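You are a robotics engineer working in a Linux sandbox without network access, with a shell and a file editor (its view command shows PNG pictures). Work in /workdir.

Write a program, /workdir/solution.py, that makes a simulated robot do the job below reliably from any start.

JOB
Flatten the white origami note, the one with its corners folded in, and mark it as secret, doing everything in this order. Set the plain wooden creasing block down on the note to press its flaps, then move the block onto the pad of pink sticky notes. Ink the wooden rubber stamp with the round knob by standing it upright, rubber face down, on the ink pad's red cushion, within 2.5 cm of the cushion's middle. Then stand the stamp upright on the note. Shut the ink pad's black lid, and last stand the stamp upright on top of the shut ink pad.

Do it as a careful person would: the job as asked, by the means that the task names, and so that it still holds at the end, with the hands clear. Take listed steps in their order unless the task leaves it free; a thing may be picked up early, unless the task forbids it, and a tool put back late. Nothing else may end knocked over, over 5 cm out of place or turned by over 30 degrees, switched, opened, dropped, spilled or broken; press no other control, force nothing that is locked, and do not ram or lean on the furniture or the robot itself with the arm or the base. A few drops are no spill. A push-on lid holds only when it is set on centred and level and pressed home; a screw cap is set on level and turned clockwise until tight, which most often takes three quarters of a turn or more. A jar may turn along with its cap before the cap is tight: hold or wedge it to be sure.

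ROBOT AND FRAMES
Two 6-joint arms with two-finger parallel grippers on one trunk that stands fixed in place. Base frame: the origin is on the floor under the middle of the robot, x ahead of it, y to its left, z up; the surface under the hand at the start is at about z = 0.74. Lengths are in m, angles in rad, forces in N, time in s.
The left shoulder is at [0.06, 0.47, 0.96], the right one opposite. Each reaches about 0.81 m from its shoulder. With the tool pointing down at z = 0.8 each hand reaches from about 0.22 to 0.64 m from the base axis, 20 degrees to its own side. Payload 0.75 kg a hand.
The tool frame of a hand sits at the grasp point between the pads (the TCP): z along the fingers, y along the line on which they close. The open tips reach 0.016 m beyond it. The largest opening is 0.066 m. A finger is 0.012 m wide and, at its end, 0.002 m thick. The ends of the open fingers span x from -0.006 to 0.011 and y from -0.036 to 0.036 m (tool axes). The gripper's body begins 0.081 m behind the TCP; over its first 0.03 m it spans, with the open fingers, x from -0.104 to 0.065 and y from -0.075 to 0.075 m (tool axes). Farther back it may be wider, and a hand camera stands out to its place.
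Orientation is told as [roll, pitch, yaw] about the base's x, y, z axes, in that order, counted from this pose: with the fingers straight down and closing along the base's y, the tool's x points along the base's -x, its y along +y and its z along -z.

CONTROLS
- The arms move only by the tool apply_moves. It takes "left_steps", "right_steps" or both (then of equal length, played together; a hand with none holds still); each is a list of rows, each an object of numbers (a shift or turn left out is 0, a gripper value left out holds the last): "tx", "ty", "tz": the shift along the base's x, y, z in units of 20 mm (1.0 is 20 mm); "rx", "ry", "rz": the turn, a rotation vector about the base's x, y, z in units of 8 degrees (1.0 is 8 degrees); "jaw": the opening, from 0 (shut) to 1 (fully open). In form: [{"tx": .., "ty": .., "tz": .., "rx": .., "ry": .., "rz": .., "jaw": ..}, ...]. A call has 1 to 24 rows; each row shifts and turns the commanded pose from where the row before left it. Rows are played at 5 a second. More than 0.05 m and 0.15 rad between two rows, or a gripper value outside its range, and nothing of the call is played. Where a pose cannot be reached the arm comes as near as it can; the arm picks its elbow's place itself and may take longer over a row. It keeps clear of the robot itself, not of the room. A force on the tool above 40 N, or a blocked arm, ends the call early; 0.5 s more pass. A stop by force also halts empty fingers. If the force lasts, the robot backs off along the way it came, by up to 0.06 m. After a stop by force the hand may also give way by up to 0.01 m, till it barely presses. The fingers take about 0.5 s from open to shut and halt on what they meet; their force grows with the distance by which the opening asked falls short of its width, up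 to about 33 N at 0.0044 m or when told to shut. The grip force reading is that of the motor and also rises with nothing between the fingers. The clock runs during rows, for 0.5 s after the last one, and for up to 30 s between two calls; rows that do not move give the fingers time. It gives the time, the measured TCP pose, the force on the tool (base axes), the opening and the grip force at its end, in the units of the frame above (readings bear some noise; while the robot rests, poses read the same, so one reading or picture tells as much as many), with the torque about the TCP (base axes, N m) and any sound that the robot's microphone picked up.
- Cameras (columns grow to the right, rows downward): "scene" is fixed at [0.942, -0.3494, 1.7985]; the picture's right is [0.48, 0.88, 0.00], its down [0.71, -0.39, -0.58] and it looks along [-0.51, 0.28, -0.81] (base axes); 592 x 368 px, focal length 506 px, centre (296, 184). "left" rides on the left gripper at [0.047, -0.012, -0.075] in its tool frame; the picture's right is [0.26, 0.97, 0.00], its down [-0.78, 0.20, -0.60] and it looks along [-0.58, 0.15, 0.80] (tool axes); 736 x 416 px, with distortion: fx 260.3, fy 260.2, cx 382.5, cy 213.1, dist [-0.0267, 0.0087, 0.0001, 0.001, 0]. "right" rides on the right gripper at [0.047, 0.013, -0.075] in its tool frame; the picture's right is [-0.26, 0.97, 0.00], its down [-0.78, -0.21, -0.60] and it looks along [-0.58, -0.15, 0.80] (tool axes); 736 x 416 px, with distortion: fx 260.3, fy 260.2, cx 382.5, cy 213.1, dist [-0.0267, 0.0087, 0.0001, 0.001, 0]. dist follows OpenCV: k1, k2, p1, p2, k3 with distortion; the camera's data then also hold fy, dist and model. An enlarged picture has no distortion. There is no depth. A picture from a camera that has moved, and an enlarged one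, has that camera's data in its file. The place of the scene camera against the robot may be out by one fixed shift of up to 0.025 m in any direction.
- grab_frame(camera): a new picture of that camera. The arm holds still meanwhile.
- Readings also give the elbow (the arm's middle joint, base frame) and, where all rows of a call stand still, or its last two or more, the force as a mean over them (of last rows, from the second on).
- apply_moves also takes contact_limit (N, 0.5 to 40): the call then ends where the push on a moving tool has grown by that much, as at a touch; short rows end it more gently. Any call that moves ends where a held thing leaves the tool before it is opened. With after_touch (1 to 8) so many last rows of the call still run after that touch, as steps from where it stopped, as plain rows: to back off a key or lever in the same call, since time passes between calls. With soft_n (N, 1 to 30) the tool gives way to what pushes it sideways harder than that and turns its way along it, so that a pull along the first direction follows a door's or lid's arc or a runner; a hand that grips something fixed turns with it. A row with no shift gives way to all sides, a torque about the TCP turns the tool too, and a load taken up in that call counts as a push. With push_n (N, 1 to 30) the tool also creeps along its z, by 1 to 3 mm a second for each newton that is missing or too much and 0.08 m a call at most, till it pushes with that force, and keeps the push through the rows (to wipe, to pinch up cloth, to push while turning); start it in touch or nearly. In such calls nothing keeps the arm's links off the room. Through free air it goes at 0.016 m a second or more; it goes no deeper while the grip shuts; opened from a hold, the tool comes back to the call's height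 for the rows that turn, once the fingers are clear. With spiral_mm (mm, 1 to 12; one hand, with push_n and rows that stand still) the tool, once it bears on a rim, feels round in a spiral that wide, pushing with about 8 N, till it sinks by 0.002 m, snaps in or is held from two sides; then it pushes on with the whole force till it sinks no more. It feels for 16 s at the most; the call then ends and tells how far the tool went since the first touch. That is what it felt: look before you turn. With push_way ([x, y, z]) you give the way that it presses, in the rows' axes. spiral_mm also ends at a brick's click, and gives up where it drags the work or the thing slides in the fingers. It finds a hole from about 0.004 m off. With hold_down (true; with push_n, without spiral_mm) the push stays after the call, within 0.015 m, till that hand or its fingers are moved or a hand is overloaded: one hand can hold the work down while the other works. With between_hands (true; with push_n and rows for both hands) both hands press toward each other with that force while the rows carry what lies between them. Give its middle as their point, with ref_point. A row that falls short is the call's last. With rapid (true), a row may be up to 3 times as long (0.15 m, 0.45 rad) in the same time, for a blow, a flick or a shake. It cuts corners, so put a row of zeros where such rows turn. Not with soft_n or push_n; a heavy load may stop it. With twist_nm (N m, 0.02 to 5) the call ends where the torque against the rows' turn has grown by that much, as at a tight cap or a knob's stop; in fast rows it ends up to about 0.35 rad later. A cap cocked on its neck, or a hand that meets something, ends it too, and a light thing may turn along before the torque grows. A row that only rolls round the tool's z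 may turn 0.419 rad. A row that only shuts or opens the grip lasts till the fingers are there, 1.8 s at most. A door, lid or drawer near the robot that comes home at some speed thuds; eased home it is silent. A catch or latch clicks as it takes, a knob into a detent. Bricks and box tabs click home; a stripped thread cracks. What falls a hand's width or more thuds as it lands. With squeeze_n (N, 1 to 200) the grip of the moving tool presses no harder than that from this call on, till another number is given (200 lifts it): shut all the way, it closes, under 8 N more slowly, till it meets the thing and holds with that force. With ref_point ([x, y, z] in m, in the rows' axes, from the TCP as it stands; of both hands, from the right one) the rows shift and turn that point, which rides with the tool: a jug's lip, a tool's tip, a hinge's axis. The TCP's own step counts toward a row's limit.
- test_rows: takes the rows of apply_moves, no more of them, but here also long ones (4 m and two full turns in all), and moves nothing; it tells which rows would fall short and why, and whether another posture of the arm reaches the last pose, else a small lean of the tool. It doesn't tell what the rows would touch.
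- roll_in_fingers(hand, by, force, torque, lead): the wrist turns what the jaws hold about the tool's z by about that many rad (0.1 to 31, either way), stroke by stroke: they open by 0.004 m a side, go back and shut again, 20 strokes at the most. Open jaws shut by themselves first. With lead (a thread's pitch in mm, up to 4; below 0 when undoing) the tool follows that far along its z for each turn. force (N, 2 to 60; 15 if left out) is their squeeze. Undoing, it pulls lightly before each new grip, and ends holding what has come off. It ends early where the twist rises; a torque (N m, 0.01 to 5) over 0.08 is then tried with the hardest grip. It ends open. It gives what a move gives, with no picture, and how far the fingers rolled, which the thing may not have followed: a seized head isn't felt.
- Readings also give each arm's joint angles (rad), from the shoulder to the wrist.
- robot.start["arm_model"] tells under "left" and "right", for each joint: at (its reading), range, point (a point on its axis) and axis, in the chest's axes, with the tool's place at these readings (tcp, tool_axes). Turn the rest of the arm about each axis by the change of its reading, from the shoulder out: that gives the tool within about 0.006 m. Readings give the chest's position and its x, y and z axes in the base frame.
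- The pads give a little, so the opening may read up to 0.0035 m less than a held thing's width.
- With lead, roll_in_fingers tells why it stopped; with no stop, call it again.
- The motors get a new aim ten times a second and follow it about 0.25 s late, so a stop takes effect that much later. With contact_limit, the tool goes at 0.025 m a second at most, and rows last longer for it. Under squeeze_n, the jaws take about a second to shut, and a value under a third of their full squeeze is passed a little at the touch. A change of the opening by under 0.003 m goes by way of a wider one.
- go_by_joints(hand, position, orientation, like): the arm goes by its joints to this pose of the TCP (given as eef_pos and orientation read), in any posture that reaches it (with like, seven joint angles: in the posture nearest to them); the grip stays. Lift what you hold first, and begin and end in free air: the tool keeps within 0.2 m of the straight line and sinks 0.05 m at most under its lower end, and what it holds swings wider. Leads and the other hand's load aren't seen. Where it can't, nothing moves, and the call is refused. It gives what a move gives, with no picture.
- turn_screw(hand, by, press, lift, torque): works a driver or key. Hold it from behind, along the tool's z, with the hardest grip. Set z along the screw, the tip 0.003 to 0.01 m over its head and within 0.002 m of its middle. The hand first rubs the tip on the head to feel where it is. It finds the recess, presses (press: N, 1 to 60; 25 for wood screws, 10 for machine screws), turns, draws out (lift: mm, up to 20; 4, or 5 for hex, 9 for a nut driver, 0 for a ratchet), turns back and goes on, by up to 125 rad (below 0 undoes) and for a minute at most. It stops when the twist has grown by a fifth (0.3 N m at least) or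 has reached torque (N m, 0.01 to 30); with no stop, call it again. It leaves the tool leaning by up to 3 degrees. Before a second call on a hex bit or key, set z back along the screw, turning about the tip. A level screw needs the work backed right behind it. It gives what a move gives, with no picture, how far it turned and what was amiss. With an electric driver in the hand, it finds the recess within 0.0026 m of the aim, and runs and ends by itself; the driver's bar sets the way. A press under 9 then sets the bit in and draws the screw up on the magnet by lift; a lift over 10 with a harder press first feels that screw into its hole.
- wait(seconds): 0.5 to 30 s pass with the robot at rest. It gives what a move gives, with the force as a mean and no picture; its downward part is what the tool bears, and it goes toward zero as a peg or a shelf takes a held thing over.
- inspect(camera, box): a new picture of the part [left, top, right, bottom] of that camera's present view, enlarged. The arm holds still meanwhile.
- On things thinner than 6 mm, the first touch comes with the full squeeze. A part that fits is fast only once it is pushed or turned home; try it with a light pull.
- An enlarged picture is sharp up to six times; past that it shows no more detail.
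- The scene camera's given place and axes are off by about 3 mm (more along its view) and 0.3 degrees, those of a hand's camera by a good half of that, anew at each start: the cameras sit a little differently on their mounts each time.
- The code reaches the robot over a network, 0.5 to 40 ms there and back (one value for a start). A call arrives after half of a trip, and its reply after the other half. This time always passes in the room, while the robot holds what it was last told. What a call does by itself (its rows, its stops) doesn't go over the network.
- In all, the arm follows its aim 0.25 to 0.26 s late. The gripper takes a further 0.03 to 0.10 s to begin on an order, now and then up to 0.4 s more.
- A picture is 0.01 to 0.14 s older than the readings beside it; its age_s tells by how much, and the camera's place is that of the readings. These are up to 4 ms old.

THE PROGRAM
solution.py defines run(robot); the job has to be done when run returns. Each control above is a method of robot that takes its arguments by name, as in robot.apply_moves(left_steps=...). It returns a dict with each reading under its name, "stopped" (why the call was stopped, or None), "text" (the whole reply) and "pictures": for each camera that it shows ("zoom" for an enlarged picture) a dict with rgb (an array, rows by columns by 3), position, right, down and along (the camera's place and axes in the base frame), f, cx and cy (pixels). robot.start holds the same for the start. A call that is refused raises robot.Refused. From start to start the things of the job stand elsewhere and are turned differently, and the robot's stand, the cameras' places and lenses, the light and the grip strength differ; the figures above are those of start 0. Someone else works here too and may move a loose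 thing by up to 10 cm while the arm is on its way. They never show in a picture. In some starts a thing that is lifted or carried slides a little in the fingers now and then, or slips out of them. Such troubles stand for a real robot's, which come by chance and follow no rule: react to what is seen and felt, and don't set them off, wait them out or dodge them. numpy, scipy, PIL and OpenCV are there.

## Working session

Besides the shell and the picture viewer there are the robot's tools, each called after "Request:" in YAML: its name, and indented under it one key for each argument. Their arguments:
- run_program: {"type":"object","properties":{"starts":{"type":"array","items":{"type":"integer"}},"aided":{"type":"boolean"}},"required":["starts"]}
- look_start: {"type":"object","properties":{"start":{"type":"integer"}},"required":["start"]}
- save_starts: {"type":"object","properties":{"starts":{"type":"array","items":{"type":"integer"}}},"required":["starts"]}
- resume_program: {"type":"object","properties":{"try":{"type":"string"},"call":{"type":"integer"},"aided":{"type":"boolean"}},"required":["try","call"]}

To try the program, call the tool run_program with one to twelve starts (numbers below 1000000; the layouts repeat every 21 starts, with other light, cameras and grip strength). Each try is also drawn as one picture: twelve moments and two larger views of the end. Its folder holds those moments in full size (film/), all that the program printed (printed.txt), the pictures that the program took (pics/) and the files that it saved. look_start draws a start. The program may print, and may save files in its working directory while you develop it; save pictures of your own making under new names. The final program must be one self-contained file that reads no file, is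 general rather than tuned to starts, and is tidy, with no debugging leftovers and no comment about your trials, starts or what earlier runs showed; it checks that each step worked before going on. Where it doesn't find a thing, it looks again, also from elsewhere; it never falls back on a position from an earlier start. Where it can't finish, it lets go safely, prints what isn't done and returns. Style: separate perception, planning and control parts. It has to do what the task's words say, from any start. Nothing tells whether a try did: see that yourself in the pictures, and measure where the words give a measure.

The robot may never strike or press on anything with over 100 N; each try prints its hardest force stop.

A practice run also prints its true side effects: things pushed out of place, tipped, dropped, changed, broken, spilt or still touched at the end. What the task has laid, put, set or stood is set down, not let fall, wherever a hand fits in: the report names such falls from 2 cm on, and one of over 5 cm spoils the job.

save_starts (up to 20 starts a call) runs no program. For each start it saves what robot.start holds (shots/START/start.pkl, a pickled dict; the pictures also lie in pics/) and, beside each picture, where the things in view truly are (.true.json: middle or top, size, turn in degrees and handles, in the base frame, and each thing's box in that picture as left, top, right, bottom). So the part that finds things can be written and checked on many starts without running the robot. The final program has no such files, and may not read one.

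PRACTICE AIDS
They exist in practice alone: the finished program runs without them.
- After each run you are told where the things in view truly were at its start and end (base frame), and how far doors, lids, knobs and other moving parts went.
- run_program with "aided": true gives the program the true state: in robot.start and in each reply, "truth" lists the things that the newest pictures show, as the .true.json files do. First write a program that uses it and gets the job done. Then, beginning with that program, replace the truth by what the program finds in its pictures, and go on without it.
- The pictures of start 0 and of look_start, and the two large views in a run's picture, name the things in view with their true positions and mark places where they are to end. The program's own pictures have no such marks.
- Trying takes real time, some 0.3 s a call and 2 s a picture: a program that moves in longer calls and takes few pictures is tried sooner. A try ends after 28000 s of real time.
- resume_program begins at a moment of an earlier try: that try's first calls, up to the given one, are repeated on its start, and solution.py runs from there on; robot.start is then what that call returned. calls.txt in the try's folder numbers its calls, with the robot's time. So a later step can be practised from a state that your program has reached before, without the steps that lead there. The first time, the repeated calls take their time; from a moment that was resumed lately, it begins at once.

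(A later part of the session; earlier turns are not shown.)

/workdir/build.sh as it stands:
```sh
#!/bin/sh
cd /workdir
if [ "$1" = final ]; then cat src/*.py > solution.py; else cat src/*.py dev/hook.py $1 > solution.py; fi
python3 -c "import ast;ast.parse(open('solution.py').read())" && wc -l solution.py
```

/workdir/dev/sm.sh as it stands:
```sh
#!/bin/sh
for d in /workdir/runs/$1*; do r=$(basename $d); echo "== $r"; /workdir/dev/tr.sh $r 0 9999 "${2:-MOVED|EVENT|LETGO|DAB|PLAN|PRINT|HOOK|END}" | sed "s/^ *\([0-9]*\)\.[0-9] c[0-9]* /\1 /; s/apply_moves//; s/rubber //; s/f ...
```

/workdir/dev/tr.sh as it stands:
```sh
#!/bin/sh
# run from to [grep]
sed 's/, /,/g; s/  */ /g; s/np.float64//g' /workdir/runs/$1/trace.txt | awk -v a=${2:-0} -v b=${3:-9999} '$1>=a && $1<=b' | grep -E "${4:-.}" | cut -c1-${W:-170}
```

Request:
run_program:
  starts: [71,72,73,74,75,76]
  aided: true

```text
start 71: the program ran to its end; ended at 112 s after 58 calls; force stops 0; side effects: none; picture: runs/027_start71/film.png
truly, at the start (base frame, m): creasing block middle [0.604, -0.154, 0.752], turned -97.0 degrees; folded note middle [0.421, -0.12, 0.744], its own corners [[0.407, -0.088, 0.761], [0.442, -0.147, 0.76], [0.499, -0.236, 0.752], [0.357, 0.005, 0.751]], 58% lying open; sticky notes middle [0.277, -0.009, 0.745], turned -178.0 degrees; rubber stamp middle [0.572, 0.116, 0.777], turned -90.0 degrees; ink pad middle [0.496, 0.206, 0.746], turned 89.0 degrees; ink pad lid middle [0.446, 0.207, 0.784], turned to 100.1 degrees (shut 0.0, open 178.0); index card middle [0.39, -0.615, 0.74], its own corners [[0.348, -0.554, 0.74], [0.356, -0.681, 0.74], [0.432, -0.676, 0.74], [0.423, -0.549, 0.74]], 100% lying open; index card middle [0.385, -0.76, 0.74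], its own corners [[0.35, -0.695, 0.74], [0.344, -0.821, 0.74], [0.419, -0.825, 0.74], [0.426, -0.699, 0.74]], 100% lying open; eraser middle [0.48, -0.79, 0.746], turned -20.0 degrees; letter sheet middle [0.37, 0.425, 0.74], its own corners [[0.225, 0.525, 0.74], [0.236, 0.31, 0.74], [0.515, 0.324, 0.74], [0.504, 0.54, 0.74]], 100% lying open; paste brush middle [0.57, -0.72, 0.745], turned -28.0 degrees; sketch pad middle [0.445, -0.925, 0.746], turned -88.0 degrees; ruler middle [0.572, 0.445, 0.741], turned -89.0 degrees; hole punch lever middle [0.698, 0.4, 0.795], turned to -0.0 degrees (shut 0.0, open 27.0); hole punch middle [0.687, 0.399, 0.762], turned -84.0 degrees
truly, at the end (base frame, m): creasing block middle [0.695, -0.167, 0.752], turned -98.0 degrees; folded note middle [0.421, -0.12, 0.744], its own corners [[0.407, -0.088, 0.761], [0.442, -0.147, 0.76], [0.499, -0.236, 0.752], [0.357, 0.005, 0.751]], 58% lying open; sticky notes middle [0.277, -0.009, 0.745], turned -178.0 degrees; rubber stamp middle [0.572, 0.116, 0.777], turned -90.0 degrees; ink pad middle [0.496, 0.206, 0.746], turned 89.0 degrees; ink pad lid middle [0.446, 0.207, 0.784], turned to 100.1 degrees (shut 0.0, open 178.0); letter sheet middle [0.37, 0.425, 0.74], its own corners [[0.225, 0.525, 0.74], [0.236, 0.31, 0.74], [0.515, 0.324, 0.74], [0.504, 0.54, 0.74]], 100% lying open; index card middle [0.39, -0.615, 0.74], its own corners [[0.348, -0.554, 0.74], [0.356, -0.681, 0.74], [0.432, -0.676, 0.74], [0.423, -0.549, 0.74]], 100% lying open; ruler middle [0.572, 0.445, 0.741], turned -89.0 degrees; origami square middle [0.305, 0.67, 0.74], its own corners [[0.237, 0.751, 0.74], [0.224, 0.602, 0.74], [0.373, 0.589, 0.74], [0.386, 0.738, 0.74]], 100% lying open; pen cap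 middle [0.646, -0.391, 0.745], turned -158.0 degrees; origami square middle [0.48, 0.685, 0.74], its own corners [[0.397, 0.75, 0.74], [0.415, 0.601, 0.74], [0.564, 0.62, 0.74], [0.545, 0.768, 0.74]], 100% lying open; colored pencil middle [0.679, -0.277, 0.827], turned -91.0 degrees; tape roll middle [0.678, -0.36, 0.783], turned -20.0 degrees; colored pencil middle [0.679, -0.269, 0.826], turned -90.0 degrees; pencil middle [0.679, -0.261, 0.827], turned -89.0 degrees
truly, parts that move: ink pad lid turns from 0 (shut) to 178 (open) degrees: 100.1 at the start, 100.1 to 100.1 on the way, 100.1 at the end; hole punch lever turns from 0 (shut) to 27 (open) degrees: -0 at the start, -0 to -0 on the way, -0 at the end; embosser lever turns from 0 (shut) to 18 (open) degrees: -0 at the start, -0 to -0 on the way, -0 at the end
Trying again, as the creasing block has moved.
Trying again, as no hand can take the creasing block to the folded note.
Trying again, as no hand can take the creasing block to the folded note.
Trying again, as no hand can take the creasing block to the folded note.
Trying again, as no hand can take the creasing block to the folded note.
Trying again, as no hand can take the creasing block to the folded note.
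Trying again, as no hand can take the creasing block to the folded note.
Trying again, as no hand can take the creasing block to the folded note.
Stopped, as too many attempts went wrong. Not done: set the block on the note; move the block on to the sticky notes; ink the stamp; stand the stamp on the note; shut the ink pad; stand the stamp on the shut ink pad; check that all has stayed in place.

start 72: the program ran to its end; ended at 343 s after 298 calls; force stops 0; side effects: none; picture: runs/027_start72/film.png
truly, at the start (base frame, m): creasing block middle [0.475, -0.304, 0.752], turned -73.0 degrees; folded note middle [0.283, -0.1, 0.744], its own corners [[0.296, -0.067, 0.761], [0.279, -0.134, 0.76], [0.257, -0.237, 0.752], [0.327, 0.033, 0.751]], 58% lying open; sticky notes middle [0.319, 0.19, 0.745], turned 111.0 degrees; rubber stamp middle [0.501, -0.032, 0.777], turned -135.0 degrees; ink pad middle [0.474, 0.086, 0.746], turned -40.0 degrees; ink pad lid middle [0.506, 0.125, 0.784], turned to 100.1 degrees (shut 0.0, open 178.0); pencil middle [0.367, -0.381, 0.827], turned -134.0 degrees; colored pencil middle [0.361, -0.387, 0.826], turned -135.0 degrees; colored pencil middle [0.355, -0.393, 0.827], turned -136.0 degrees; pencil pot middle [0.348, -0.374, 0.788], turned -135.0 degrees; letter sheet middle [0.633, 0.322, 0.74], its own corners [[0.601, 0.496, 0.74], [0.457, 0.335, 0.74], [0.664, 0.148, 0.74], [0.809, 0.309, 0.74]], 100% lying open; eraser middle [0.319, -0.407, 0.749], turned -79.0 degrees; tape spool middle [0.298, -0.455, 0.784], turned -65.0 degrees; tape roll middle [0.296, -0.451, 0.783], turned -65.0 degrees; tape dispenser middle [0.297, -0.455, 0.768], turned -65.0 degrees; pen cap middle [0.251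, -0.45, 0.745], turned 157.0 degrees
truly, at the end (base frame, m): creasing block middle [0.315, 0.182, 0.762], turned -116.0 degrees; folded note middle [0.281, -0.098, 0.744], its own corners [[0.294, -0.066, 0.761], [0.278, -0.132, 0.76], [0.257, -0.236, 0.752], [0.323, 0.036, 0.751]], 58% lying open; sticky notes middle [0.319, 0.189, 0.745], turned 111.0 degrees; rubber stamp middle [0.472, 0.086, 0.794], turned -10.0 degrees; ink pad middle [0.475, 0.084, 0.746], turned -40.0 degrees; ink pad lid middle [0.475, 0.084, 0.755], turned to -0.0 degrees (shut 0.0, open 178.0); colored pencil middle [0.355, -0.393, 0.827], turned -136.0 degrees; colored pencil middle [0.361, -0.387, 0.826], turned -135.0 degrees; pencil middle [0.367, -0.381, 0.827], turned -134.0 degrees; tape spool middle [0.298, -0.455, 0.784], turned -65.0 degrees; tape roll middle [0.296, -0.451, 0.783], turned -65.0 degrees; pencil pot middle [0.348, -0.374, 0.788], turned -135.0 degrees; tape dispenser middle [0.297, -0.455, 0.768], turned -65.0 degrees; eraser middle [0.319, -0.407, 0.749], turned -79.0 degrees; black pen middle [0.228, -0.504, 0.745], turned 157.0 degrees; used-up tape core middle [0.237, -0.619, 0.749], turned -135.0 degrees
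truly, parts that move: ink pad lid turns from 0 (shut) to 178 (open) degrees: 100.1 at the start, -0 to 100.1 on the way, -0 at the end; crayon case lid turns from 0 (shut) to 115 (open) degrees: -0 at the start, -0 to -0 on the way, -0 at the end; hole punch lever turns from 0 (shut) to 27 (open) degrees: -0 at the start, -0 to -0 on the way, -0 at the end
Trying again, as a move was stopped in row 7 (right hand): the held thing left the tool.
Trying again, as TEST DROP 3 [0.417, -0.186, 0.752] tilt 0.

start 73: the program ran to its end; ended at 455 s after 430 calls; force stops 1, the hardest at 40 N; side effects: none; picture: runs/027_start73/film.png
truly, at the start (base frame, m): creasing block middle [0.371, -0.31, 0.752], turned 120.0 degrees; folded note middle [0.248, -0.135, 0.744], its own corners [[0.261, -0.103, 0.761], [0.244, -0.169, 0.76], [0.221, -0.272, 0.752], [0.291, -0.002, 0.751]], 58% lying open; sticky notes middle [0.381, 0.08, 0.745], turned 55.0 degrees; rubber stamp middle [0.537, -0.18, 0.777], turned -135.0 degrees; ink pad middle [0.492, -0.051, 0.746], turned -7.0 degrees; ink pad lid middle [0.499, -0.001, 0.784], turned to 100.1 degrees (shut 0.0, open 178.0); pencil middle [0.331, -0.417, 0.827], turned -134.0 degrees; colored pencil middle [0.325, -0.423, 0.826], turned -135.0 degrees; colored pencil middle [0.32, -0.428, 0.827], turned -136.0 degrees; pencil pot middle [0.312, -0.41, 0.788], turned -135.0 degrees; tape spool middle [0.263, -0.491, 0.784], turned -65.0 degrees; tape roll middle [0.261, -0.487, 0.783], turned -65.0 degrees; tape dispenser middle [0.262, -0.49, 0.768], turned -65.0 degrees
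truly, at the end (base frame, m): creasing block middle [0.385, 0.083, 0.762], turned -156.0 degrees; folded note middle [0.233, -0.135, 0.744], its own corners [[0.244, -0.103, 0.762], [0.232, -0.169, 0.76], [0.216, -0.273, 0.747], [0.269, -0.001, 0.749]], 57% lying open; sticky notes middle [0.381, 0.08, 0.745], turned 55.0 degrees; rubber stamp middle [0.495, -0.051, 0.794], turned -156.0 degrees; ink pad middle [0.494, -0.051, 0.746], turned -7.0 degrees; ink pad lid middle [0.494, -0.052, 0.755], turned to -0.0 degrees (shut 0.0, open 178.0); colored pencil middle [0.32, -0.428, 0.827], turned -136.0 degrees; colored pencil middle [0.325, -0.423, 0.826], turned -135.0 degrees; pencil middle [0.331, -0.417, 0.827], turned -134.0 degrees; tape roll middle [0.261, -0.487, 0.783], turned -65.0 degrees; pencil pot middle [0.312, -0.41, 0.788], turned -135.0 degrees; tape dispenser middle [0.262, -0.49, 0.768], turned -65.0 degrees; eraser middle [0.283, -0.443, 0.749], turned -79.0 degrees; pen cap middle [0.215, -0.486, 0.745], turned 157.0 degrees; black pen middle [0.192, -0.54, 0.745], turned 157.0 degrees; letter sheet middle [0.598, 0.286, 0.74], its own corners [[0.566, 0.46, 0.74], [0.421, 0.3, 0.74], [0.629, 0.113, 0.74], [0.774, 0.273, 0.74]], 100% lying open
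truly, parts that move: ink pad lid turns from 0 (shut) to 178 (open) degrees: 100.1 at the start, -0 to 100.2 on the way, -0 at the end; hole punch lever turns from 0 (shut) to 27 (open) degrees: -0 at the start, -0 to -0 on the way, -0 at the end; crayon case lid turns from 0 (shut) to 115 (open) degrees: -0 at the start, -0 to -0 on the way, -0 at the end
Trying again, as TEST DROP 4 [0.317, -0.107, 0.755] tilt 89.
Trying again, as the folded note has moved.
Trying again, as the folded note cannot be seen.
Trying again, as a move was stopped in row 4 (right hand): the force on the tool passed its limit at 40 N (the readings are from after the stop).
Trying again, as the rubber stamp has moved.

start 74: the program ran to its end; ended at 361 s after 313 calls; force stops 6, the hardest at 40 N; side effects: stamp tipped; picture: runs/027_start74/film.png
truly, at the start (base frame, m): creasing block middle [0.342, -0.338, 0.752], turned -61.0 degrees; folded note middle [0.248, -0.135, 0.744], its own corners [[0.261, -0.103, 0.761], [0.244, -0.169, 0.76], [0.221, -0.272, 0.752], [0.291, -0.002, 0.751]], 58% lying open; sticky notes middle [0.31, 0.154, 0.745], turned -66.0 degrees; rubber stamp middle [0.549, -0.24, 0.777], turned -135.0 degrees; ink pad middle [0.499, 0.047, 0.746], turned 164.0 degrees; ink pad lid middle [0.485, -0.001, 0.784], turned to 100.1 degrees (shut 0.0, open 178.0); pencil middle [0.331, -0.417, 0.827], turned -134.0 degrees; colored pencil middle [0.325, -0.423, 0.826], turned -135.0 degrees; colored pencil middle [0.32, -0.428, 0.827], turned -136.0 degrees; pencil pot middle [0.312, -0.41, 0.788], turned -135.0 degrees; letter sheet middle [0.598, 0.286, 0.74], its own corners [[0.566, 0.46, 0.74], [0.421, 0.3, 0.74], [0.629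, 0.113, 0.74], [0.774, 0.273, 0.74]], 100% lying open; eraser middle [0.283, -0.443, 0.749], turned -79.0 degrees; tape spool middle [0.263, -0.491, 0.784], turned -65.0 degrees; tape roll middle [0.261, -0.487, 0.783], turned -65.0 degrees; tape dispenser middle [0.262, -0.49, 0.768], turned -65.0 degrees; ruler middle [0.754, 0.158, 0.741], turned -133.0 degrees
truly, at the end (base frame, m): creasing block middle [0.306, 0.15, 0.762], turned -111.0 degrees; folded note middle [0.249, -0.135, 0.744], its own corners [[0.262, -0.103, 0.761], [0.246, -0.169, 0.76], [0.225, -0.273, 0.751], [0.291, -0.001, 0.751]], 59% lying open; sticky notes middle [0.31, 0.154, 0.745], turned -66.0 degrees; rubber stamp middle [0.48, 0.124, 0.754], turned -105.0 degrees; ink pad middle [0.499, 0.044, 0.746], turned 164.0 degrees; ink pad lid middle [0.485, -0.008, 0.783], turned to 105.5 degrees (shut 0.0, open 178.0); pencil middle [0.331, -0.417, 0.827], turned -134.0 degrees; colored pencil middle [0.32, -0.428, 0.827], turned -136.0 degrees; colored pencil middle [0.325, -0.423, 0.826], turned -135.0 degrees; pencil pot middle [0.312, -0.41, 0.788], turned -135.0 degrees; tape spool middle [0.263, -0.491, 0.784], turned -65.0 degrees; tape roll middle [0.261, -0.487, 0.783], turned -65.0 degrees; eraser middle [0.283, -0.443, 0.749], turned -79.0 degrees; tape dispenser middle [0.262, -0.49, 0.768], turned -65.0 degrees; black pen middle [0.192, -0.54, 0.745], turned 157.0 degrees; letter sheet middle [0.598, 0.286, 0.74], its own corners [[0.566, 0.46, 0.74], [0.421, 0.3, 0.74], [0.629, 0.113, 0.74], [0.774, 0.273, 0.74]], 100% lying open
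truly, parts that move: ink pad lid turns from 0 (shut) to 178 (open) degrees: 100.1 at the start, 100.1 to 105.5 on the way, 105.5 at the end; crayon case lid turns from 0 (shut) to 115 (open) degrees: -0 at the start, -0 to -0 on the way, -0 at the end; hole punch lever turns from 0 (shut) to 27 (open) degrees: -0 at the start, -0 to -0 on the way, -0 at the end; embosser lever turns from 0 (shut) to 18 (open) degrees: -0 at the start, -0 to -0 on the way, -0 at the end
Trying again, as TEST DROP 4 [0.479, 0.127, 0.755] tilt 89.
Trying again, as a move was stopped in row 4 (left hand): the force on the tool passed its limit at 40 N (the readings are from after the stop).
Trying again, as a move was stopped in row 2 (left hand): the force on the tool passed its limit at 40 N (the readings are from after the stop).
Trying again, as a move was stopped in row 3 (left hand): the force on the tool passed its limit at 40 N (the readings are from after the stop).
Trying again, as this grip does not reach the folded note.
Trying again, as a move was stopped in row 4 (left hand): the force on the tool passed its limit at 40 N (the readings are from after the stop).
Trying again, as a move was stopped in row 4 (left hand): the force on the tool passed its limit at 40 N (the readings are from after the stop).
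Trying again, as a move was stopped in row 6 (left hand): the force on the tool passed its limit at 40 N (the readings are from after the stop).
Stopped, as too many attempts went wrong. Not done: stand the stamp on the note; shut the ink pad; stand the stamp on the shut ink pad; check that all has stayed in place.

start 75: the program ran to its end; ended at 306 s after 250 calls; force stops 0; side effects: none; picture: runs/027_start75/film.png
truly, at the start (base frame, m): creasing block middle [0.419, -0.304, 0.752], turned -172.0 degrees; folded note middle [0.283, -0.17, 0.744], its own corners [[0.296, -0.138, 0.761], [0.279, -0.205, 0.76], [0.257, -0.308, 0.752], [0.327, -0.037, 0.751]], 58% lying open; sticky notes middle [0.45, 0.124, 0.745], turned -89.0 degrees; rubber stamp middle [0.506, -0.262, 0.777], turned -135.0 degrees; ink pad middle [0.499, -0.009, 0.746], turned 21.0 degrees; ink pad lid middle [0.48, 0.037, 0.784], turned to 100.1 degrees (shut 0.0, open 178.0); pencil middle [0.366, -0.452, 0.827], turned -134.0 degrees; colored pencil middle [0.361, -0.458, 0.826], turned -135.0 degrees; colored pencil middle [0.355, -0.464, 0.827], turned -136.0 degrees; pencil pot middle [0.348, -0.445, 0.788], turned -135.0 degrees; eraser middle [0.319, -0.478, 0.749], turned -79.0 degrees; tape spool middle [0.298, -0.526, 0.784], turned -65.0 degrees; tape roll middle [0.296, -0.522, 0.783], turned -65.0 degrees; tape dispenser middle [0.297, -0.525, 0.768], turned -65.0 degrees; pen cap middle [0.251, -0.521, 0.745], turned 157.0 degrees; black pen middle [0.228, -0.575, 0.745], turned 157.0 degrees
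truly, at the end (base frame, m): creasing block middle [0.453, 0.123, 0.762], turned -104.0 degrees; folded note middle [0.28, -0.169, 0.744], its own corners [[0.295, -0.138, 0.761], [0.274, -0.203, 0.76], [0.245, -0.304, 0.752], [0.332, -0.039, 0.751]], 58% lying open; sticky notes middle [0.45, 0.124, 0.745], turned -89.0 degrees; rubber stamp middle [0.499, -0.008, 0.794], turned -143.0 degrees; ink pad middle [0.5, -0.008, 0.746], turned 22.0 degrees; ink pad lid middle [0.5, -0.008, 0.755], turned to -0.0 degrees (shut 0.0, open 178.0); pencil middle [0.366, -0.452, 0.827], turned -134.0 degrees; colored pencil middle [0.355, -0.464, 0.827], turned -136.0 degrees; colored pencil middle [0.361, -0.458, 0.826], turned -135.0 degrees; pencil pot middle [0.348, -0.445, 0.788], turned -135.0 degrees; tape spool middle [0.298, -0.526, 0.784], turned -65.0 degrees; tape roll middle [0.296, -0.522, 0.783], turned -65.0 degrees; eraser middle [0.319, -0.478, 0.749], turned -79.0 degrees; tape dispenser middle [0.297, -0.525, 0.768], turned -65.0 degrees; black pen middle [0.228, -0.575, 0.745], turned 157.0 degrees; used-up tape core middle [0.237, -0.689, 0.749], turned -135.0 degrees
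truly, parts that move: ink pad lid turns from 0 (shut) to 178 (open) degrees: 100.1 at the start, -0 to 100.3 on the way, -0 at the end; crayon case lid turns from 0 (shut) to 115 (open) degrees: -0 at the start, -0 to -0 on the way, -0 at the end; hole punch lever turns from 0 (shut) to 27 (open) degrees: -0 at the start, -0 to -0 on the way, -0 at the end
Trying again, as TEST DROP 3 [0.535, -0.174, 0.755] tilt 89.
Trying again, as this grip does not reach the ink pad.

start 76: the program ran to its end; ended at 179 s after 139 calls; force stops 0; side effects: stamp tipped; picture: runs/027_start76/film.png
truly, at the start (base frame, m): creasing block middle [0.423, -0.361, 0.752], turned -112.0 degrees; folded note middle [0.248, -0.135, 0.744], its own corners [[0.261, -0.103, 0.761], [0.244, -0.169, 0.76], [0.221, -0.272, 0.752], [0.291, -0.002, 0.751]], 58% lying open; sticky notes middle [0.266, 0.136, 0.745], turned 31.0 degrees; rubber stamp middle [0.484, -0.224, 0.777], turned -135.0 degrees; ink pad middle [0.515, 0.011, 0.746], turned -46.0 degrees; ink pad lid middle [0.551, 0.046, 0.784], turned to 100.1 degrees (shut 0.0, open 178.0); pencil middle [0.331, -0.417, 0.827], turned -134.0 degrees; colored pencil middle [0.326, -0.422, 0.826], turned -135.0 degrees; colored pencil middle [0.32, -0.428, 0.827], turned -136.0 degrees; pencil pot middle [0.313, -0.409, 0.788], turned -135.0 degrees; eraser middle [0.283, -0.443, 0.749], turned -79.0 degrees; tape spool middle [0.263, -0.491, 0.784], turned -65.0 degrees; tape roll middle [0.261, -0.487, 0.783], turned -65.0 degrees; tape dispenser middle [0.262, -0.49, 0.768], turned -65.0 degrees; pen cap middle [0.215, -0.486, 0.745], turned 157.0 degrees; letter sheet middle [0.597, 0.286, 0.74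], its own corners [[0.566, 0.46, 0.74], [0.421, 0.3, 0.74], [0.629, 0.113, 0.74], [0.773, 0.273, 0.74]], 100% lying open
truly, at the end (base frame, m): creasing block middle [0.268, 0.138, 0.762], turned -103.0 degrees; folded note middle [0.247, -0.135, 0.744], its own corners [[0.261, -0.103, 0.761], [0.242, -0.169, 0.76], [0.218, -0.272, 0.751], [0.293, -0.003, 0.751]], 58% lying open; sticky notes middle [0.266, 0.135, 0.745], turned 31.0 degrees; rubber stamp middle [0.6, -0.144, 0.762], turned 31.0 degrees; ink pad middle [0.515, 0.011, 0.746], turned -46.0 degrees; ink pad lid middle [0.551, 0.046, 0.784], turned to 100.1 degrees (shut 0.0, open 178.0); pencil middle [0.331, -0.417, 0.827], turned -134.0 degrees; colored pencil middle [0.32, -0.428, 0.827], turned -136.0 degrees; colored pencil middle [0.326, -0.422, 0.826], turned -135.0 degrees; pencil pot middle [0.313, -0.409, 0.788], turned -135.0 degrees; tape spool middle [0.263, -0.491, 0.784], turned -65.0 degrees; tape roll middle [0.261, -0.487, 0.783], turned -65.0 degrees; eraser middle [0.283, -0.443, 0.749], turned -79.0 degrees; tape dispenser middle [0.262, -0.49, 0.768], turned -65.0 degrees; pen cap middle [0.215, -0.486, 0.745], turned 157.0 degrees; black pen middle [0.192, -0.54, 0.745], turned 157.0 degrees
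truly, parts that move: ink pad lid turns from 0 (shut) to 178 (open) degrees: 100.1 at the start, 100.1 to 100.1 on the way, 100.1 at the end; crayon case lid turns from 0 (shut) to 115 (open) degrees: -0 at the start, -0 to -0 on the way, -0 at the end; hole punch lever turns from 0 (shut) to 27 (open) degrees: -0 at the start, -0 to -0 on the way, -0 at the end
Trying again, as TEST DROP 3 [0.6, -0.144, 0.762] tilt 109.
Trying again, as no hand can take the rubber stamp to the ink pad.
Trying again, as no hand can take the rubber stamp to the ink pad.
Trying again, as no hand can take the rubber stamp to the ink pad.
Trying again, as no hand can take the rubber stamp to the ink pad.
Trying again, as no hand can take the rubber stamp to the ink pad.
Trying again, as no hand can take the rubber stamp to the ink pad.
Trying again, as no hand can take the rubber stamp to the ink pad.
Stopped, as too many attempts went wrong. Not done: ink the stamp; stand the stamp on the note; shut the ink pad; stand the stamp on the shut ink pad; check that all has stayed in place.
```

```bash
cd /workdir; dev/sm.sh 027 'MOVED|EVENT|PLAN|PRINT|HOOK|SIDE|END'
```

```text
== 027_start71
22 p15 MOVED eraser [183,477,3] |37 p23 block -> note right 4.2 tilt 22 side -10|46 p24 MOVED block [58,-9,0] |46 p27 MOVED block [28,-4,0] inspect|46 p28 ! the block has moved.|48 p32 ! no hand can take the block to the note.|48 p34 ! no hand can take the block to the note.|48 p36 ! no hand can take the block to the note.|48 p38 ! no hand can take the block to the note.|48 p40 ! no hand can take the block to the note.|48 p42 ! no hand can take the block to the note.|48 p44 ! no hand can take the block to the note.|48 p44 Stopped,as too many attempts went wrong. Not done: set the block on the note; move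 |111 p44 END cpu 75 255 MB|
== 027_start72
38 p19 block -> note right 0.2 tilt 10|57 p23 MOVED block [40,8,-33] |57 p23 EVENT [] stopped in row 7 (right hand): the held thing left the tool; the commanded|57 p23 ! a move was stopped in row 7 (right hand): the held thing left the tool.|60 p33 SIDE err [-5.7,-4.5,15.1] yaw -0 lean 90/90|60 p35 block -> note right 0.8 tilt 90 side 90STOPOVER [435.8,-463.4]|97 p40 MOVED block [7,-4,-5] |102 p44 SIDE err [3.2,-0.5,-2] yaw 0 lean 0/0|102 p45 block -> note right 0.7 tilt 30|134 p49 MOVED block [-6,17,-49] |137 p51 ! TEST DROP 3 [0.417,-0.186,0.752] tilt 0.|138 p55 SIDE err [3.6,4.6,4.4] yaw -0 lean 0/0|138 p56 block -> note right 0.1 tilt 10|166 p67 block -> sticky left 0.9 tilt 30|206 p78 stamp -> pad left 1.8 tilt 40|244 p87 stamp -> note left 0.9 tilt 23 side 12|299 p113 thud|305 p117 stamp -> pad left 0.4 tilt 20|342 p133 END cpu 39 274 MB|
== 027_start73
42 p19 block -> note right 0.7 tilt 20|73 p32 block -> sticky right 2.1 tilt 30|111 p43 stamp -> pad right 0.6 tilt 20|143 p54 stamp -> note right 0.7 tilt 20|163 p58 MOVED stamp [-68,0,-79] |165 p60 ! TEST DROP 4 [0.317,-0.107,0.755] tilt 89.|167 p68 stamp -> note right 3.7 tilt 51 side -12|198 p84 ! the note has moved.|216 p87 stamp -> note right 3.7 tilt 70 side 12|235 p90 MOVED note [6,1.5] |246 p105 ! the note cannot be seen.|262 p105 EVENT [] stopped in row 4 (right hand): the force on the tool passed its limit at|262 p105 ! a move was stopped in row 4 (right hand): the force on the tool passed its limi|264 p105 MOVED note [-11,-4.5] |268 p112 stamp -> note left 2.5 tilt 51 side 12|284 p117 ! the stamp has moved.|287 p126 stamp -> note right 4.8 tilt 50|322 p137 MOVED note [-4,1.5] |350 p186 stamp -> note right 0 tilt 0|399 p202 thud|405 p211 stamp -> pad right 0.7 tilt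 20|454 p227 END cpu 57 348 MB|
== 027_start74
42 p21 block -> note right 1.7 tilt 30|72 p36 block -> sticky left 1.9 tilt 40|110 p47 stamp -> pad right 3 tilt 40|152 p62 stamp -> note left 1.7 tilt 30|180 p66 MOVED stamp [96,53,-75] |182 p68 ! TEST DROP 4 [0.479,0.127,0.755] tilt 89.|184 p76 stamp -> note left 21.2 tilt 80 side -12|200 p79 EVENT [] stopped in row 4 (left hand): the force on the tool passed its limit at 4|200 p79 ! a move was stopped in row 4 (left hand): the force on the tool passed its limit |212 p85 stamp -> note left 26.3 tilt 80 side -12|218 p86 EVENT [] stopped in row 2 (left hand): the force on the tool passed its limit at 4|218 p86 ! a move was stopped in row 2 (left hand): the force on the tool passed its limit |219 p87 stamp -> note left 39.5 tilt 80 side -12|234 p91 EVENT [] stopped in row 3 (left hand): the force on the tool passed its limit at 4|234 p91 ! a move was stopped in row 3 (left hand): the force on the tool passed its limit |248 p99 stamp -> note left 28.7 tilt 80 side -12|262 p103 ! this grip does not reach the note.|277 p106 stamp -> note left 28.6 tilt 80|287 p109 EVENT [] stopped in row 4 (left hand): the force on the tool passed its limit at |287 p109 ! a move was stopped in row 4 (left hand): the force on the tool passed its limit|299 p110 stamp -> note left 39.2 tilt 80 side -12|309 p113 EVENT [] stopped in row 4 (left hand): the force on the tool passed its limit at |309 p113 ! a move was stopped in row 4 (left hand): the force on the tool passed its limit|323 p122 stamp -> note left 45.9 tilt 80 side -12|342 p126 EVENT [] stopped in row 6 (left hand): the force on the tool passed its limit at |342 p126 ! a move was stopped in row 6 (left hand): the force on the tool passed its limit|342 p126 Stopped,as too many attempts went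 wrong. Not done: stand the stamp on the note; s|361 p126 END cpu 48 282 MB|
== 027_start75
37 p18 block -> note right 0 tilt 0|66 p29 block -> sticky left 4.2 tilt 40 x-16 |105 p38 stamp -> pad right 1.4 tilt 32 side -12|128 p42 MOVED stamp [42,4,-78] |131 p44 ! TEST DROP 3 [0.535,-0.174,0.755] tilt 89.|134 p50 stamp -> pad right 13.8 tilt 80 side 12|153 p54 ! this grip does not reach the pad.|166 p56 stamp -> pad right 14.3 tilt 80 side 12|201 p65 stamp -> note right 1.7 tilt 32 side -12|254 p84 thud|259 p88 stamp -> pad right 0.9 tilt 30|305 p106 END cpu 38 261 MB|
== 027_start76
42 p21 block -> note right 2.2 tilt 10|74 p39 block -> sticky left 1.8 tilt 40|113 p50 stamp -> pad right 1.2 tilt 40|137 p54 MOVED stamp [101,38,-69] |140 p56 ! TEST DROP 3 [0.6,-0.144,0.762] tilt 109.|142 p65 ! no hand can take the stamp to the pad.|142 p67 ! no hand can take the stamp to the pad.|142 p69 ! no hand can take the stamp to the pad.|142 p71 ! no hand can take the stamp to the pad.|142 p73 ! no hand can take the stamp to the pad.|142 p75 ! no hand can take the stamp to the pad.|142 p77 ! no hand can take the stamp to the pad.|142 p77 Stopped,as too many attempts went wrong. Not done: ink the stamp; stand the stamp |179 p77 END cpu 53 256 MB|
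```

```bash
cd /workdir; ./build.sh; wc -l src/*; cat src/c_planning.py
```

```text
1952 solution.py
  337 src/a_geometry.py
  720 src/b_perception.py
  322 src/c_planning.py
  163 src/d_control.py
  325 src/e_job.py
 1867 total


# ======================================================================================
# Planning
# ======================================================================================

BARRED = 100.0  # cost of what cannot be done
AMPLE = 0.04  # clearance beyond which nothing is gained
CARRY_HEIGHT = 0.04  # of a carried thing's underside over the desk
TRAVEL_HEIGHT = 0.12  # of an empty hand's grasp point over the desk
TIP_GAP = 0.007  # between the fingertips and the surface under a grasped block
HEADINGS = np.arange(0, 360, 15)


@lru_cache(maxsize=None)
def hand_points(opening_mm):
    return np.vstack([solid.skin(0.012) for solid in fingers(opening_mm)]
                     + [solid.skin(0.022) for solid in HAND_BODY + [HAND_CAMERA]])


@lru_cache(maxsize=None)
def thing_points(name):
    return np.vstack([solid.skin(0.012) for solid in solids_of(SHAPES[name], np.eye(4))])


def clearance(points, solids):
    """For each row of points, the least distance to any of the solids."""
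    least = np.full(points.shape[:-1], AMPLE)
    lowest, highest = points.min((0, 1)), points.max((0, 1))
    for solid in solids:
        low, high = solid.corners.min(0) - AMPLE, solid.corners.max(0) + AMPLE
        if (low < highest).all() and (high > lowest).all():
            near = ((points > low) & (points < high)).all(-1)
            least[near] = np.minimum(least[near], solid.distance(points[near]))
    return least.min(-1)


def crowding(room):
    return 8 * ramp(room, 0.03, 0.002) ** 3 + BARRED * ramp(room, 0.002, 0)


def strain(arm, tools):
    """Cost of holding each tool pose; it grows toward full stretch, the joints' ends and a straight wrist."""
    postures = arm.chain.solve(tools) - arm.offsets
    stretch = norm(arm.chain.wrist(tools), axis=-1) / (arm.chain.upper + arm.chain.fore)
    room = np.minimum(postures - arm.chain.limits[:, 0], arm.chain.limits[:, 1] - postures).min(-1)
    forearm_roll, bend, wrist_roll = np.moveaxis(abs(postures[..., 3:]), -1, 0)
    return (2 * ramp(stretch, 0.88, 0.97) ** 2 + 30 * ramp(stretch, 0.94, 0.99) ** 2
            + 3 * ramp(room, 0.2, 0.02) ** 2 + 4 * ramp(bend, 0.6, 0.2) ** 2
            + 0.2 * forearm_roll ** 2 + 0.06 * wrist_roll ** 2
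            + BARRED * ((stretch > 0.99) | (room < 0.02) | (bend < 0.2) | (forearm_roll > 2.3)))


def attitudes(headings, tilts, leans=(0,)):
    """Tool orientations by heading, tilt about the closing line and lean of that line, in degrees."""
    heading, tilt, sideways = (grid.ravel() * DEG for grid in np.meshgrid(headings, tilts, leans))
    return turn(Z, heading) @ turn(X, sideways) @ turn(Y, -tilt) @ TOOL_DOWN, tilt, sideways


def underside(name, pose):
    return carry(pose, thing_points(name))[:, Z].min()


def clear_opening(name, pose):
    """The opening with which the fingers come down on a thing and leave it."""
    return 0.038 if on_its_side(name, pose) else {BLOCK: 0.05, STAMP: 0.056}[name]


def grip_base(pose):
    """The frame, in the block's own, on which the fingers come down: along two parallel faces if it is toppled."""
    if on_its_side(BLOCK, pose):
        return shift(0, 0.0035, 0.012) @ turn(X, -np.sign(pose[Z, Y]) * np.pi / 2) @ shift(0, 0, -TIP_GAP)
    return inv(nearest_rest(BLOCK, pose))


def grasps_of(name, pose):
    """Tool poses in a thing's frame by which it can be held, and their costs."""
    if name == STAMP:
        lying = lean(pose) > 45 * DEG
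        turns, tilt, sideways = attitudes(HEADINGS, range(-90 if lying else 0, 91 if lying else 61, 10), (-12, 0, 12))
        grasps = shift(0, 0, KNOB_HEIGHT) @ turns @ shift(-0.003, 0, -0.005 if lying else 0.002)
        return grasps, tilt ** 2 + 10 * sideways ** 2
    toppled = on_its_side(name, pose)
    turns, tilt, sideways = attitudes((0, 180), range(-40, 41, 20 if toppled else 10), (0,) if toppled else (-10, 0, 10))
    turns = turns @ shift(0, 0, -TIP_REACH / 2)
    tips = np.vstack([finger.corners for finger in fingers(round(clear_opening(name, pose) * 1000))])
    turns[:, Z, 3] += TIP_GAP - 0.017 * abs(sideways) - spread_over(turns, tips)[..., Z].min(1)
    offsets = (-0.024, 0, 0.024) if toppled else (-0.029, -0.016, 0, 0.016, 0.029)
    return (np.vstack([grip_base(pose) @ shift(along, 0, 0) @ turns for along in offsets]),
            np.concatenate([1.5 * tilt ** 2 + 14 * abs(sideways) + 80 * abs(along) for along in offsets]))


def goals_at(rest, places, place_costs, misfit=0.0):
    """A way of resting, taken to each place and heading; `misfit` is the cost of lying across a place's x."""
    poses = np.array(places)[:, None] @ turn(Z, HEADINGS * DEG) @ rest
    costs = np.array(place_costs)[:, None] + misfit * np.sin(HEADINGS * DEG) ** 2
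    return poses.reshape(-1, 4, 4), costs.ravel()


def goals_on(world, name, target):
    """Poses in which a thing may be left on a target, and their costs."""
    if target == NOTE and name == BLOCK:
        spots, misfit = [(0, 0.004, 0)], 16.0  # where the tips of the flaps meet
    elif target == NOTE:
        spots, misfit = [(0, -0.002, 0), (0, -0.012, 0.7), (0, -0.022, 2)], 0.0
    elif target == PAD and world.lid_angle > 0:
        spots, misfit = [(0, -0.004, 0), (-0.013, -0.004, 2), (0.013, -0.004, 2), (0, -0.011, 1.5)], 1.0
    else:
        spots, misfit = [(0, 0, 0), (-0.012, 0, 2), (0.012, 0, 2), (0, -0.01, 2), (0, 0.01, 2)], 0.3 * (target == PAD)
    base = world.poses[target]
    top = world.support(base[:3, 3])[1] - base[Z, 3]
    rest = nearest_rest(name, world.poses[name]) if name == BLOCK else np.eye(4)
    poses, costs = goals_at(rest, [base @ shift(x, y, top) for x, y, _ in spots], np.array(spots)[:, 2], misfit)
    return poses, costs + (snag_risk(inv(base) @ poses) if (name, target) == (STAMP, NOTE) else 0)


def righting(name, pose):
    """How to leave a thing on the desk: a block on its side goes on an edge, from which it tips upright."""
    if on_its_side(name, pose):
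        return grounded(name, turn(X, np.sign(pose[Z, Y]) * 40 * DEG))
    return nearest_rest(name, pose) if name == BLOCK else np.eye(4)


def snag_risk(poses):
    """Cost of the stamp's poses on the note: a flap that its foot barely covers may spring up over it."""
    foot = spread_over(poses, thing_points(STAMP))
    overlaps = [np.minimum(side * foot[..., X] - FLAP_TIP, foot[..., Y]).max(1) for side in (-1, 1)]
    return 3 * ramp(np.abs(overlaps), 0.018, 0.004).sum(0)


def hover_over(name, pose, grasp):
    """The tool's pose while it holds a thing at carrying height over a resting pose."""
    return shift(0, 0, max(0.025, DESK_Z + CARRY_HEIGHT - underside(name, pose))) @ pose @ grasp


def at_height(tool, height):
    """A tool pose raised, if need be, to a height over the desk."""
    return shift(0, 0, max(0, DESK_Z + height - tool[Z, 3])) @ tool


@dataclass
class Transfer:
    """One pick and place. `stopover` is where the thing is left if one grasp cannot take it to the target."""
    side: str
    grasp: np.ndarray
    cost: float
    stopover: np.ndarray = None


class Planner:
    """Chooses arms, grasps, goals and routes. Of an arm it reads chain, offsets, posture, tool and opening."""

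    def __init__(self, world, arms):
        self.world, self.arms = world, arms

    def hold_costs(self, side, name, poses, grasps):
        """Cost of coming down on a thing and holding it, for each of its poses (all on one level) and each grasp."""
        tools = (poses[:, None] @ grasps).reshape(-1, 4, 4)
        keys = (tools.reshape(-1, 16) @ np.sqrt(np.arange(2, 18))).round(7)
        _, first, back = np.unique(keys, return_index=True, return_inverse=True)
        tools, floor = tools[first], underside(name, poses[0])
        solids = [solid for solid in self.world.solids(without=(name, NOTE)) if solid.corners[:, Z].max() > floor + 0.003]
        hand = hand_points(round(clear_opening(name, poses[0]) * 1000))
        costs = strain(self.arms[side], tools)
        in_reach = np.flatnonzero(costs < BARRED)
        for start in range(0, len(in_reach), 300):
            chosen = in_reach[start:start + 300]
            points = spread_over(tools[chosen], hand)
            room = np.minimum(clearance(points, solids), clearance(points + [0, 0, 0.035], solids))
            room = np.minimum(room, points[:, hand[:, Z] < -0.05, Z].min(1) - DESK_Z)
            costs[chosen] += crowding(room) + BARRED * (points[..., Z].min(1) < floor - 0.002)
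        return costs[back].reshape(len(poses), len(grasps))

    def leave_costs(self, side, name, goals, grasps):
        """Cost of leaving a thing at each goal from each grasp."""
        poses, costs = goals
        lifted = spread_over(poses, thing_points(name)) + [0, 0, 0.025]
        costs = costs + crowding(clearance(lifted, self.world.solids(without=(name, NOTE))))
        return self.hold_costs(side, name, poses, grasps) + costs[:, None]

    def stopovers(self, name, bare_desk, count=10):
        """Goals on free parts of the desk that both arms reach well."""
        spots = work_grid(0.02, DESK_Z).reshape(-1, 3)
        room = np.min([solid.distance(spots + [0, 0, height]) for solid in self.world.solids(without=(name,))
                       for height in (0, 0.07)], axis=0)
        farthest = np.max([norm((spots - arm.chain.shoulder)[:, :2], axis=1) for arm in self.arms.values()], axis=0)
        costs = (4 * ramp(room, 0.09, 0.05) ** 2 + BARRED * (room < 0.05) + 3 * (1 - bare_desk(spots))
                 + 2 * norm(spots - self.world.poses[name][:3, 3], axis=1))
        ranks, chosen = costs + 3 * ramp(farthest, 0.55, 0.75), []
        for _ in range(count):
            chosen.append(ranks.argmin())
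            ranks[norm(spots - spots[chosen[-1]], axis=1) < 0.05] = np.inf
        return goals_at(righting(name, self.world.poses[name]), [shift(*spot) for spot in spots[chosen]], costs[chosen])

    def transfer(self, name, target, bare_desk, stopover_cost, failed):
        """The next pick and place that brings a thing to a target, if possible unlike those that have failed."""
        pose = self.world.poses[name]
        grasps, grasp_costs = grasps_of(name, pose)
        goals = goals_on(self.world, name, target)
        take = {side: self.hold_costs(side, name, pose[None], grasps)[0] + grasp_costs for side in self.arms}
        for plan in failed:
            take[plan.side] += 2 * ramp(abs(grasps - plan.grasp).max((1, 2)), 0.6, 0)
        leave = {side: self.leave_costs(side, name, goals, grasps).min(0) for side in self.arms}
        toppled = on_its_side(name, pose)
        plans = [Transfer(side, grasps[costs.argmin()], costs.min() + toppled * BARRED / 2)
                 for side in self.arms for costs in [take[side] + leave[side]]]
        if min(plan.cost for plan in plans) > stopover_cost + 2:
            stops = self.stopovers(name, bare_desk)
            at_stop = {side: self.leave_costs(side, name, stops, grasps) for side in self.arms}
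            onward = np.min([(at_stop[side] + grasp_costs + leave[side]).min(1) for side in self.arms], axis=0)
            for side in self.arms:
                costs = take[side] + at_stop[side] + (0 if toppled else (onward - stops[1])[:, None] + stopover_cost)
                stop, grasp = np.unravel_index(costs.argmin(), costs.shape)
                plans.append(Transfer(side, grasps[grasp], costs.min(), stops[0][stop]))
        best = min(plans, key=lambda plan: plan.cost)
        if best.cost >= BARRED:
            raise Setback(f"no hand can take the {name} to the {target}")
        return best

    def goal(self, side, name, grasp, goals):
        """The best of the goals for a thing that is already held; None if none is within reach."""
        costs = self.leave_costs(side, name, goals, grasp[None])[:, 0]
        costs += [1.5 * norm(turn_between(self.world.poses[name], pose)) ** 0.5 for pose in goals[0]]
        return goals[0][costs.argmin()] if costs.min() < BARRED else None

    def route(self, side, end, load=None):
        """Postures that take a hand, and the thing named by `load`, to a pose: up, across or around, and down."""
        arm, start = self.arms[side], self.arms[side].tool
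        solids = self.world.solids(without=(load, NOTE))
        for other in self.arms.values():
            solids += other.chain.solids(other.posture, other.opening) if other is not arm else []
        points = hand_points(round(arm.opening * 1000))
        if load:
            points = np.vstack([points, carry(inv(start) @ self.world.poses[load], thing_points(load))])
        lowest = min(start[Z, 3], end[Z, 3]) - DESK_Z
        if load:
            lowest = max(lowest, start[Z, 3] - underside(load, self.world.poses[load]) + CARRY_HEIGHT - 0.005)
        elif gap(start, end) > 0.04:
            lowest = max(lowest, TRAVEL_HEIGHT)
        detours = [np.zeros(3)] + [radius * turn(Z, angle)[:3, X] for radius in (0.06, 0.12)
                                   for angle in np.arange(8) * np.pi / 4]
        options = sorted((((30 if load else 6) * rise + 8 * norm(detour), rise, detour)
                          for rise in (0, 0.02, 0.04, 0.07, 0.11, 0.16, 0.21) for detour in detours),
                         key=lambda option: option[0])
        best_cost, best = np.inf, None
        for cost, rise, detour in options:
            if cost >= best_cost - 0.3:
                break
            tools = self._path(arm, start, end, lowest + rise, detour)
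            swept, postures, strains = spread_over(tools, points), arm.chain.solve(tools), strain(arm, tools)
            risks = crowding(np.minimum(clearance(swept, solids), swept[..., Z].min(1) - DESK_Z) - 0.006)
            leeway = ramp(np.minimum(*(norm(swept - ends, axis=2).max(1) for ends in swept[[0, -1]])), 0.06, 0.03)
            cost += (np.max(risks - leeway * risks[[0, -1]].max()).clip(0) + strains.max() - strains[[0, -1]].max()
                     + BARRED * (abs(np.diff(postures, axis=0)).max() > 0.8))
            if cost < best_cost:
                best_cost, best = cost, postures
        if best_cost >= BARRED:
            raise Setback(f"the {side} hand has no clear way")
        return best

    @staticmethod
    def _path(arm, start, end, height, detour):
        """Tool poses along a path; across, the tool turns as it does when the joints turn evenly."""
        up, over = at_height(start, height), at_height(end, height)
        share = np.linspace(0, 1, 21)[:, None]
        across = arm.chain.tool(np.linspace(arm.chain.solve(up), arm.chain.solve(over), len(share)))
        across[:, :3, 3] = (1 - share) * up[:3, 3] + share * over[:3, 3] + np.sin(np.pi * share) * detour
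        return np.vstack([np.linspace(start, up, 5)[:-1], across, np.linspace(over, end, 5)[1:]])

    def lid_stroke(self):
        """The arm, and the poses of its shut fingers, that push the lid from behind along its arc till it is shut."""
        pad, opened = self.world.poses[PAD], self.world.lid_angle
        lid, others = [LID.moved(pad @ lid_pose(opened))], self.world.solids(without=(PAD, NOTE))
        outward = (pad @ lid_pose(opened))[:3, Z]
        turns, tilts, _ = attitudes(HEADINGS, range(0, 51, 10))
        best = BARRED, None, None
        for (side, arm), along, run_up in product(self.arms.items(), (0, -0.03, 0.03), (0.022, 0.035, 0.05, 0.065)):
            arc = (pad @ lid_pose(np.linspace(opened, 0, 9)) @ shift(along, -0.022, LID_TOP))[:, :3, 3]
            tips = np.vstack([arc[0] + run_up * outward, arc])
            for attitude, tilt in zip(turns, tilts):
                tools = np.tile(attitude, (len(tips), 1, 1))
                tools[:, :3, 3] = tips - TIP_REACH * attitude[:3, Z] + [0, 0, 0.006 * np.sin(tilt)]
                hooking = max(attitude[:3, Z] @ pad[:3, Y], 0)
                cost = (strain(arm, tools).max() + tilt ** 2 + 6 * hooking ** 2 + 40 * abs(along) + 10 * run_up
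                        + 0.5 * (attitude[:3, Y] @ pad[:3, Y]) ** 2)
                if cost < best[0]:
                    points = spread_over(tools, hand_points(0))
                    cost += (crowding(clearance(points, others).min()) + crowding(2 * clearance(points[:1], lid)[0])
                             + BARRED * (points[..., Z].min() < DESK_Z + 0.005))
                    best = min(best, (cost, side, tools), key=lambda option: option[0])
        if best[1] is None:
            raise Setback("no hand can get behind the lid")
        return best[1:]

    def above_shoulder_line(self, side, heading, distance, height, facing=None, tilt=0.0):
        """A tool pose at a heading and distance from an arm's shoulder, its camera facing outward or a point."""
        x, y, _ = self.arms[side].chain.shoulder
        place = shift(x, y, DESK_Z + height) @ turn(Z, heading) @ shift(distance, 0, 0)
        if facing is not None:
            ahead, left, _ = carry(inv(place), facing)
            place = place @ turn(Z, np.clip(np.arctan2(left, ahead), -2, 2))
        return place @ turn(Y, -tilt) @ TOOL_DOWN

    def parking(self, side, eye):
        """A pose on the arm's own side in which it hides least of the desk from the scene camera."""
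        arm, spots = self.arms[side], work_grid(0.03, DESK_Z).reshape(-1, 3)
        weights = np.exp(-(norm(spots - spots.mean(0), axis=1) / 0.3) ** 2)

        def hidden(tool):
            solids = arm.chain.solids(arm.chain.solve(tool), FULL_OPENING)
            return weights @ np.any([solid.grown(0.02).hides(eye, spots) for solid in solids], axis=0)

        outward = np.sign(arm.chain.shoulder[Y])
        tools = [self.above_shoulder_line(side, outward * angle * DEG, 0.29, 0.26) for angle in (-10, 5, 20, 35)]
        return tools[np.argmin([hidden(tool) + 1.5 * rank for rank, tool in enumerate(tools)])]

    def lookouts(self, side, point):
        """Poses, above everything on the desk, from which a hand's camera sees a point from different sides."""
        x, y, _ = point - self.arms[side].chain.shoulder
        heading, inward = np.arctan2(y, x), -np.sign(self.arms[side].chain.shoulder[Y])
        return [self.above_shoulder_line(side, heading + inward * aside * DEG, distance, 0.23, point, tilt * DEG)
                for aside, distance, tilt in ((-25, 0.5, 0), (20, 0.46, -10), (0, 0.36, 0))]
```

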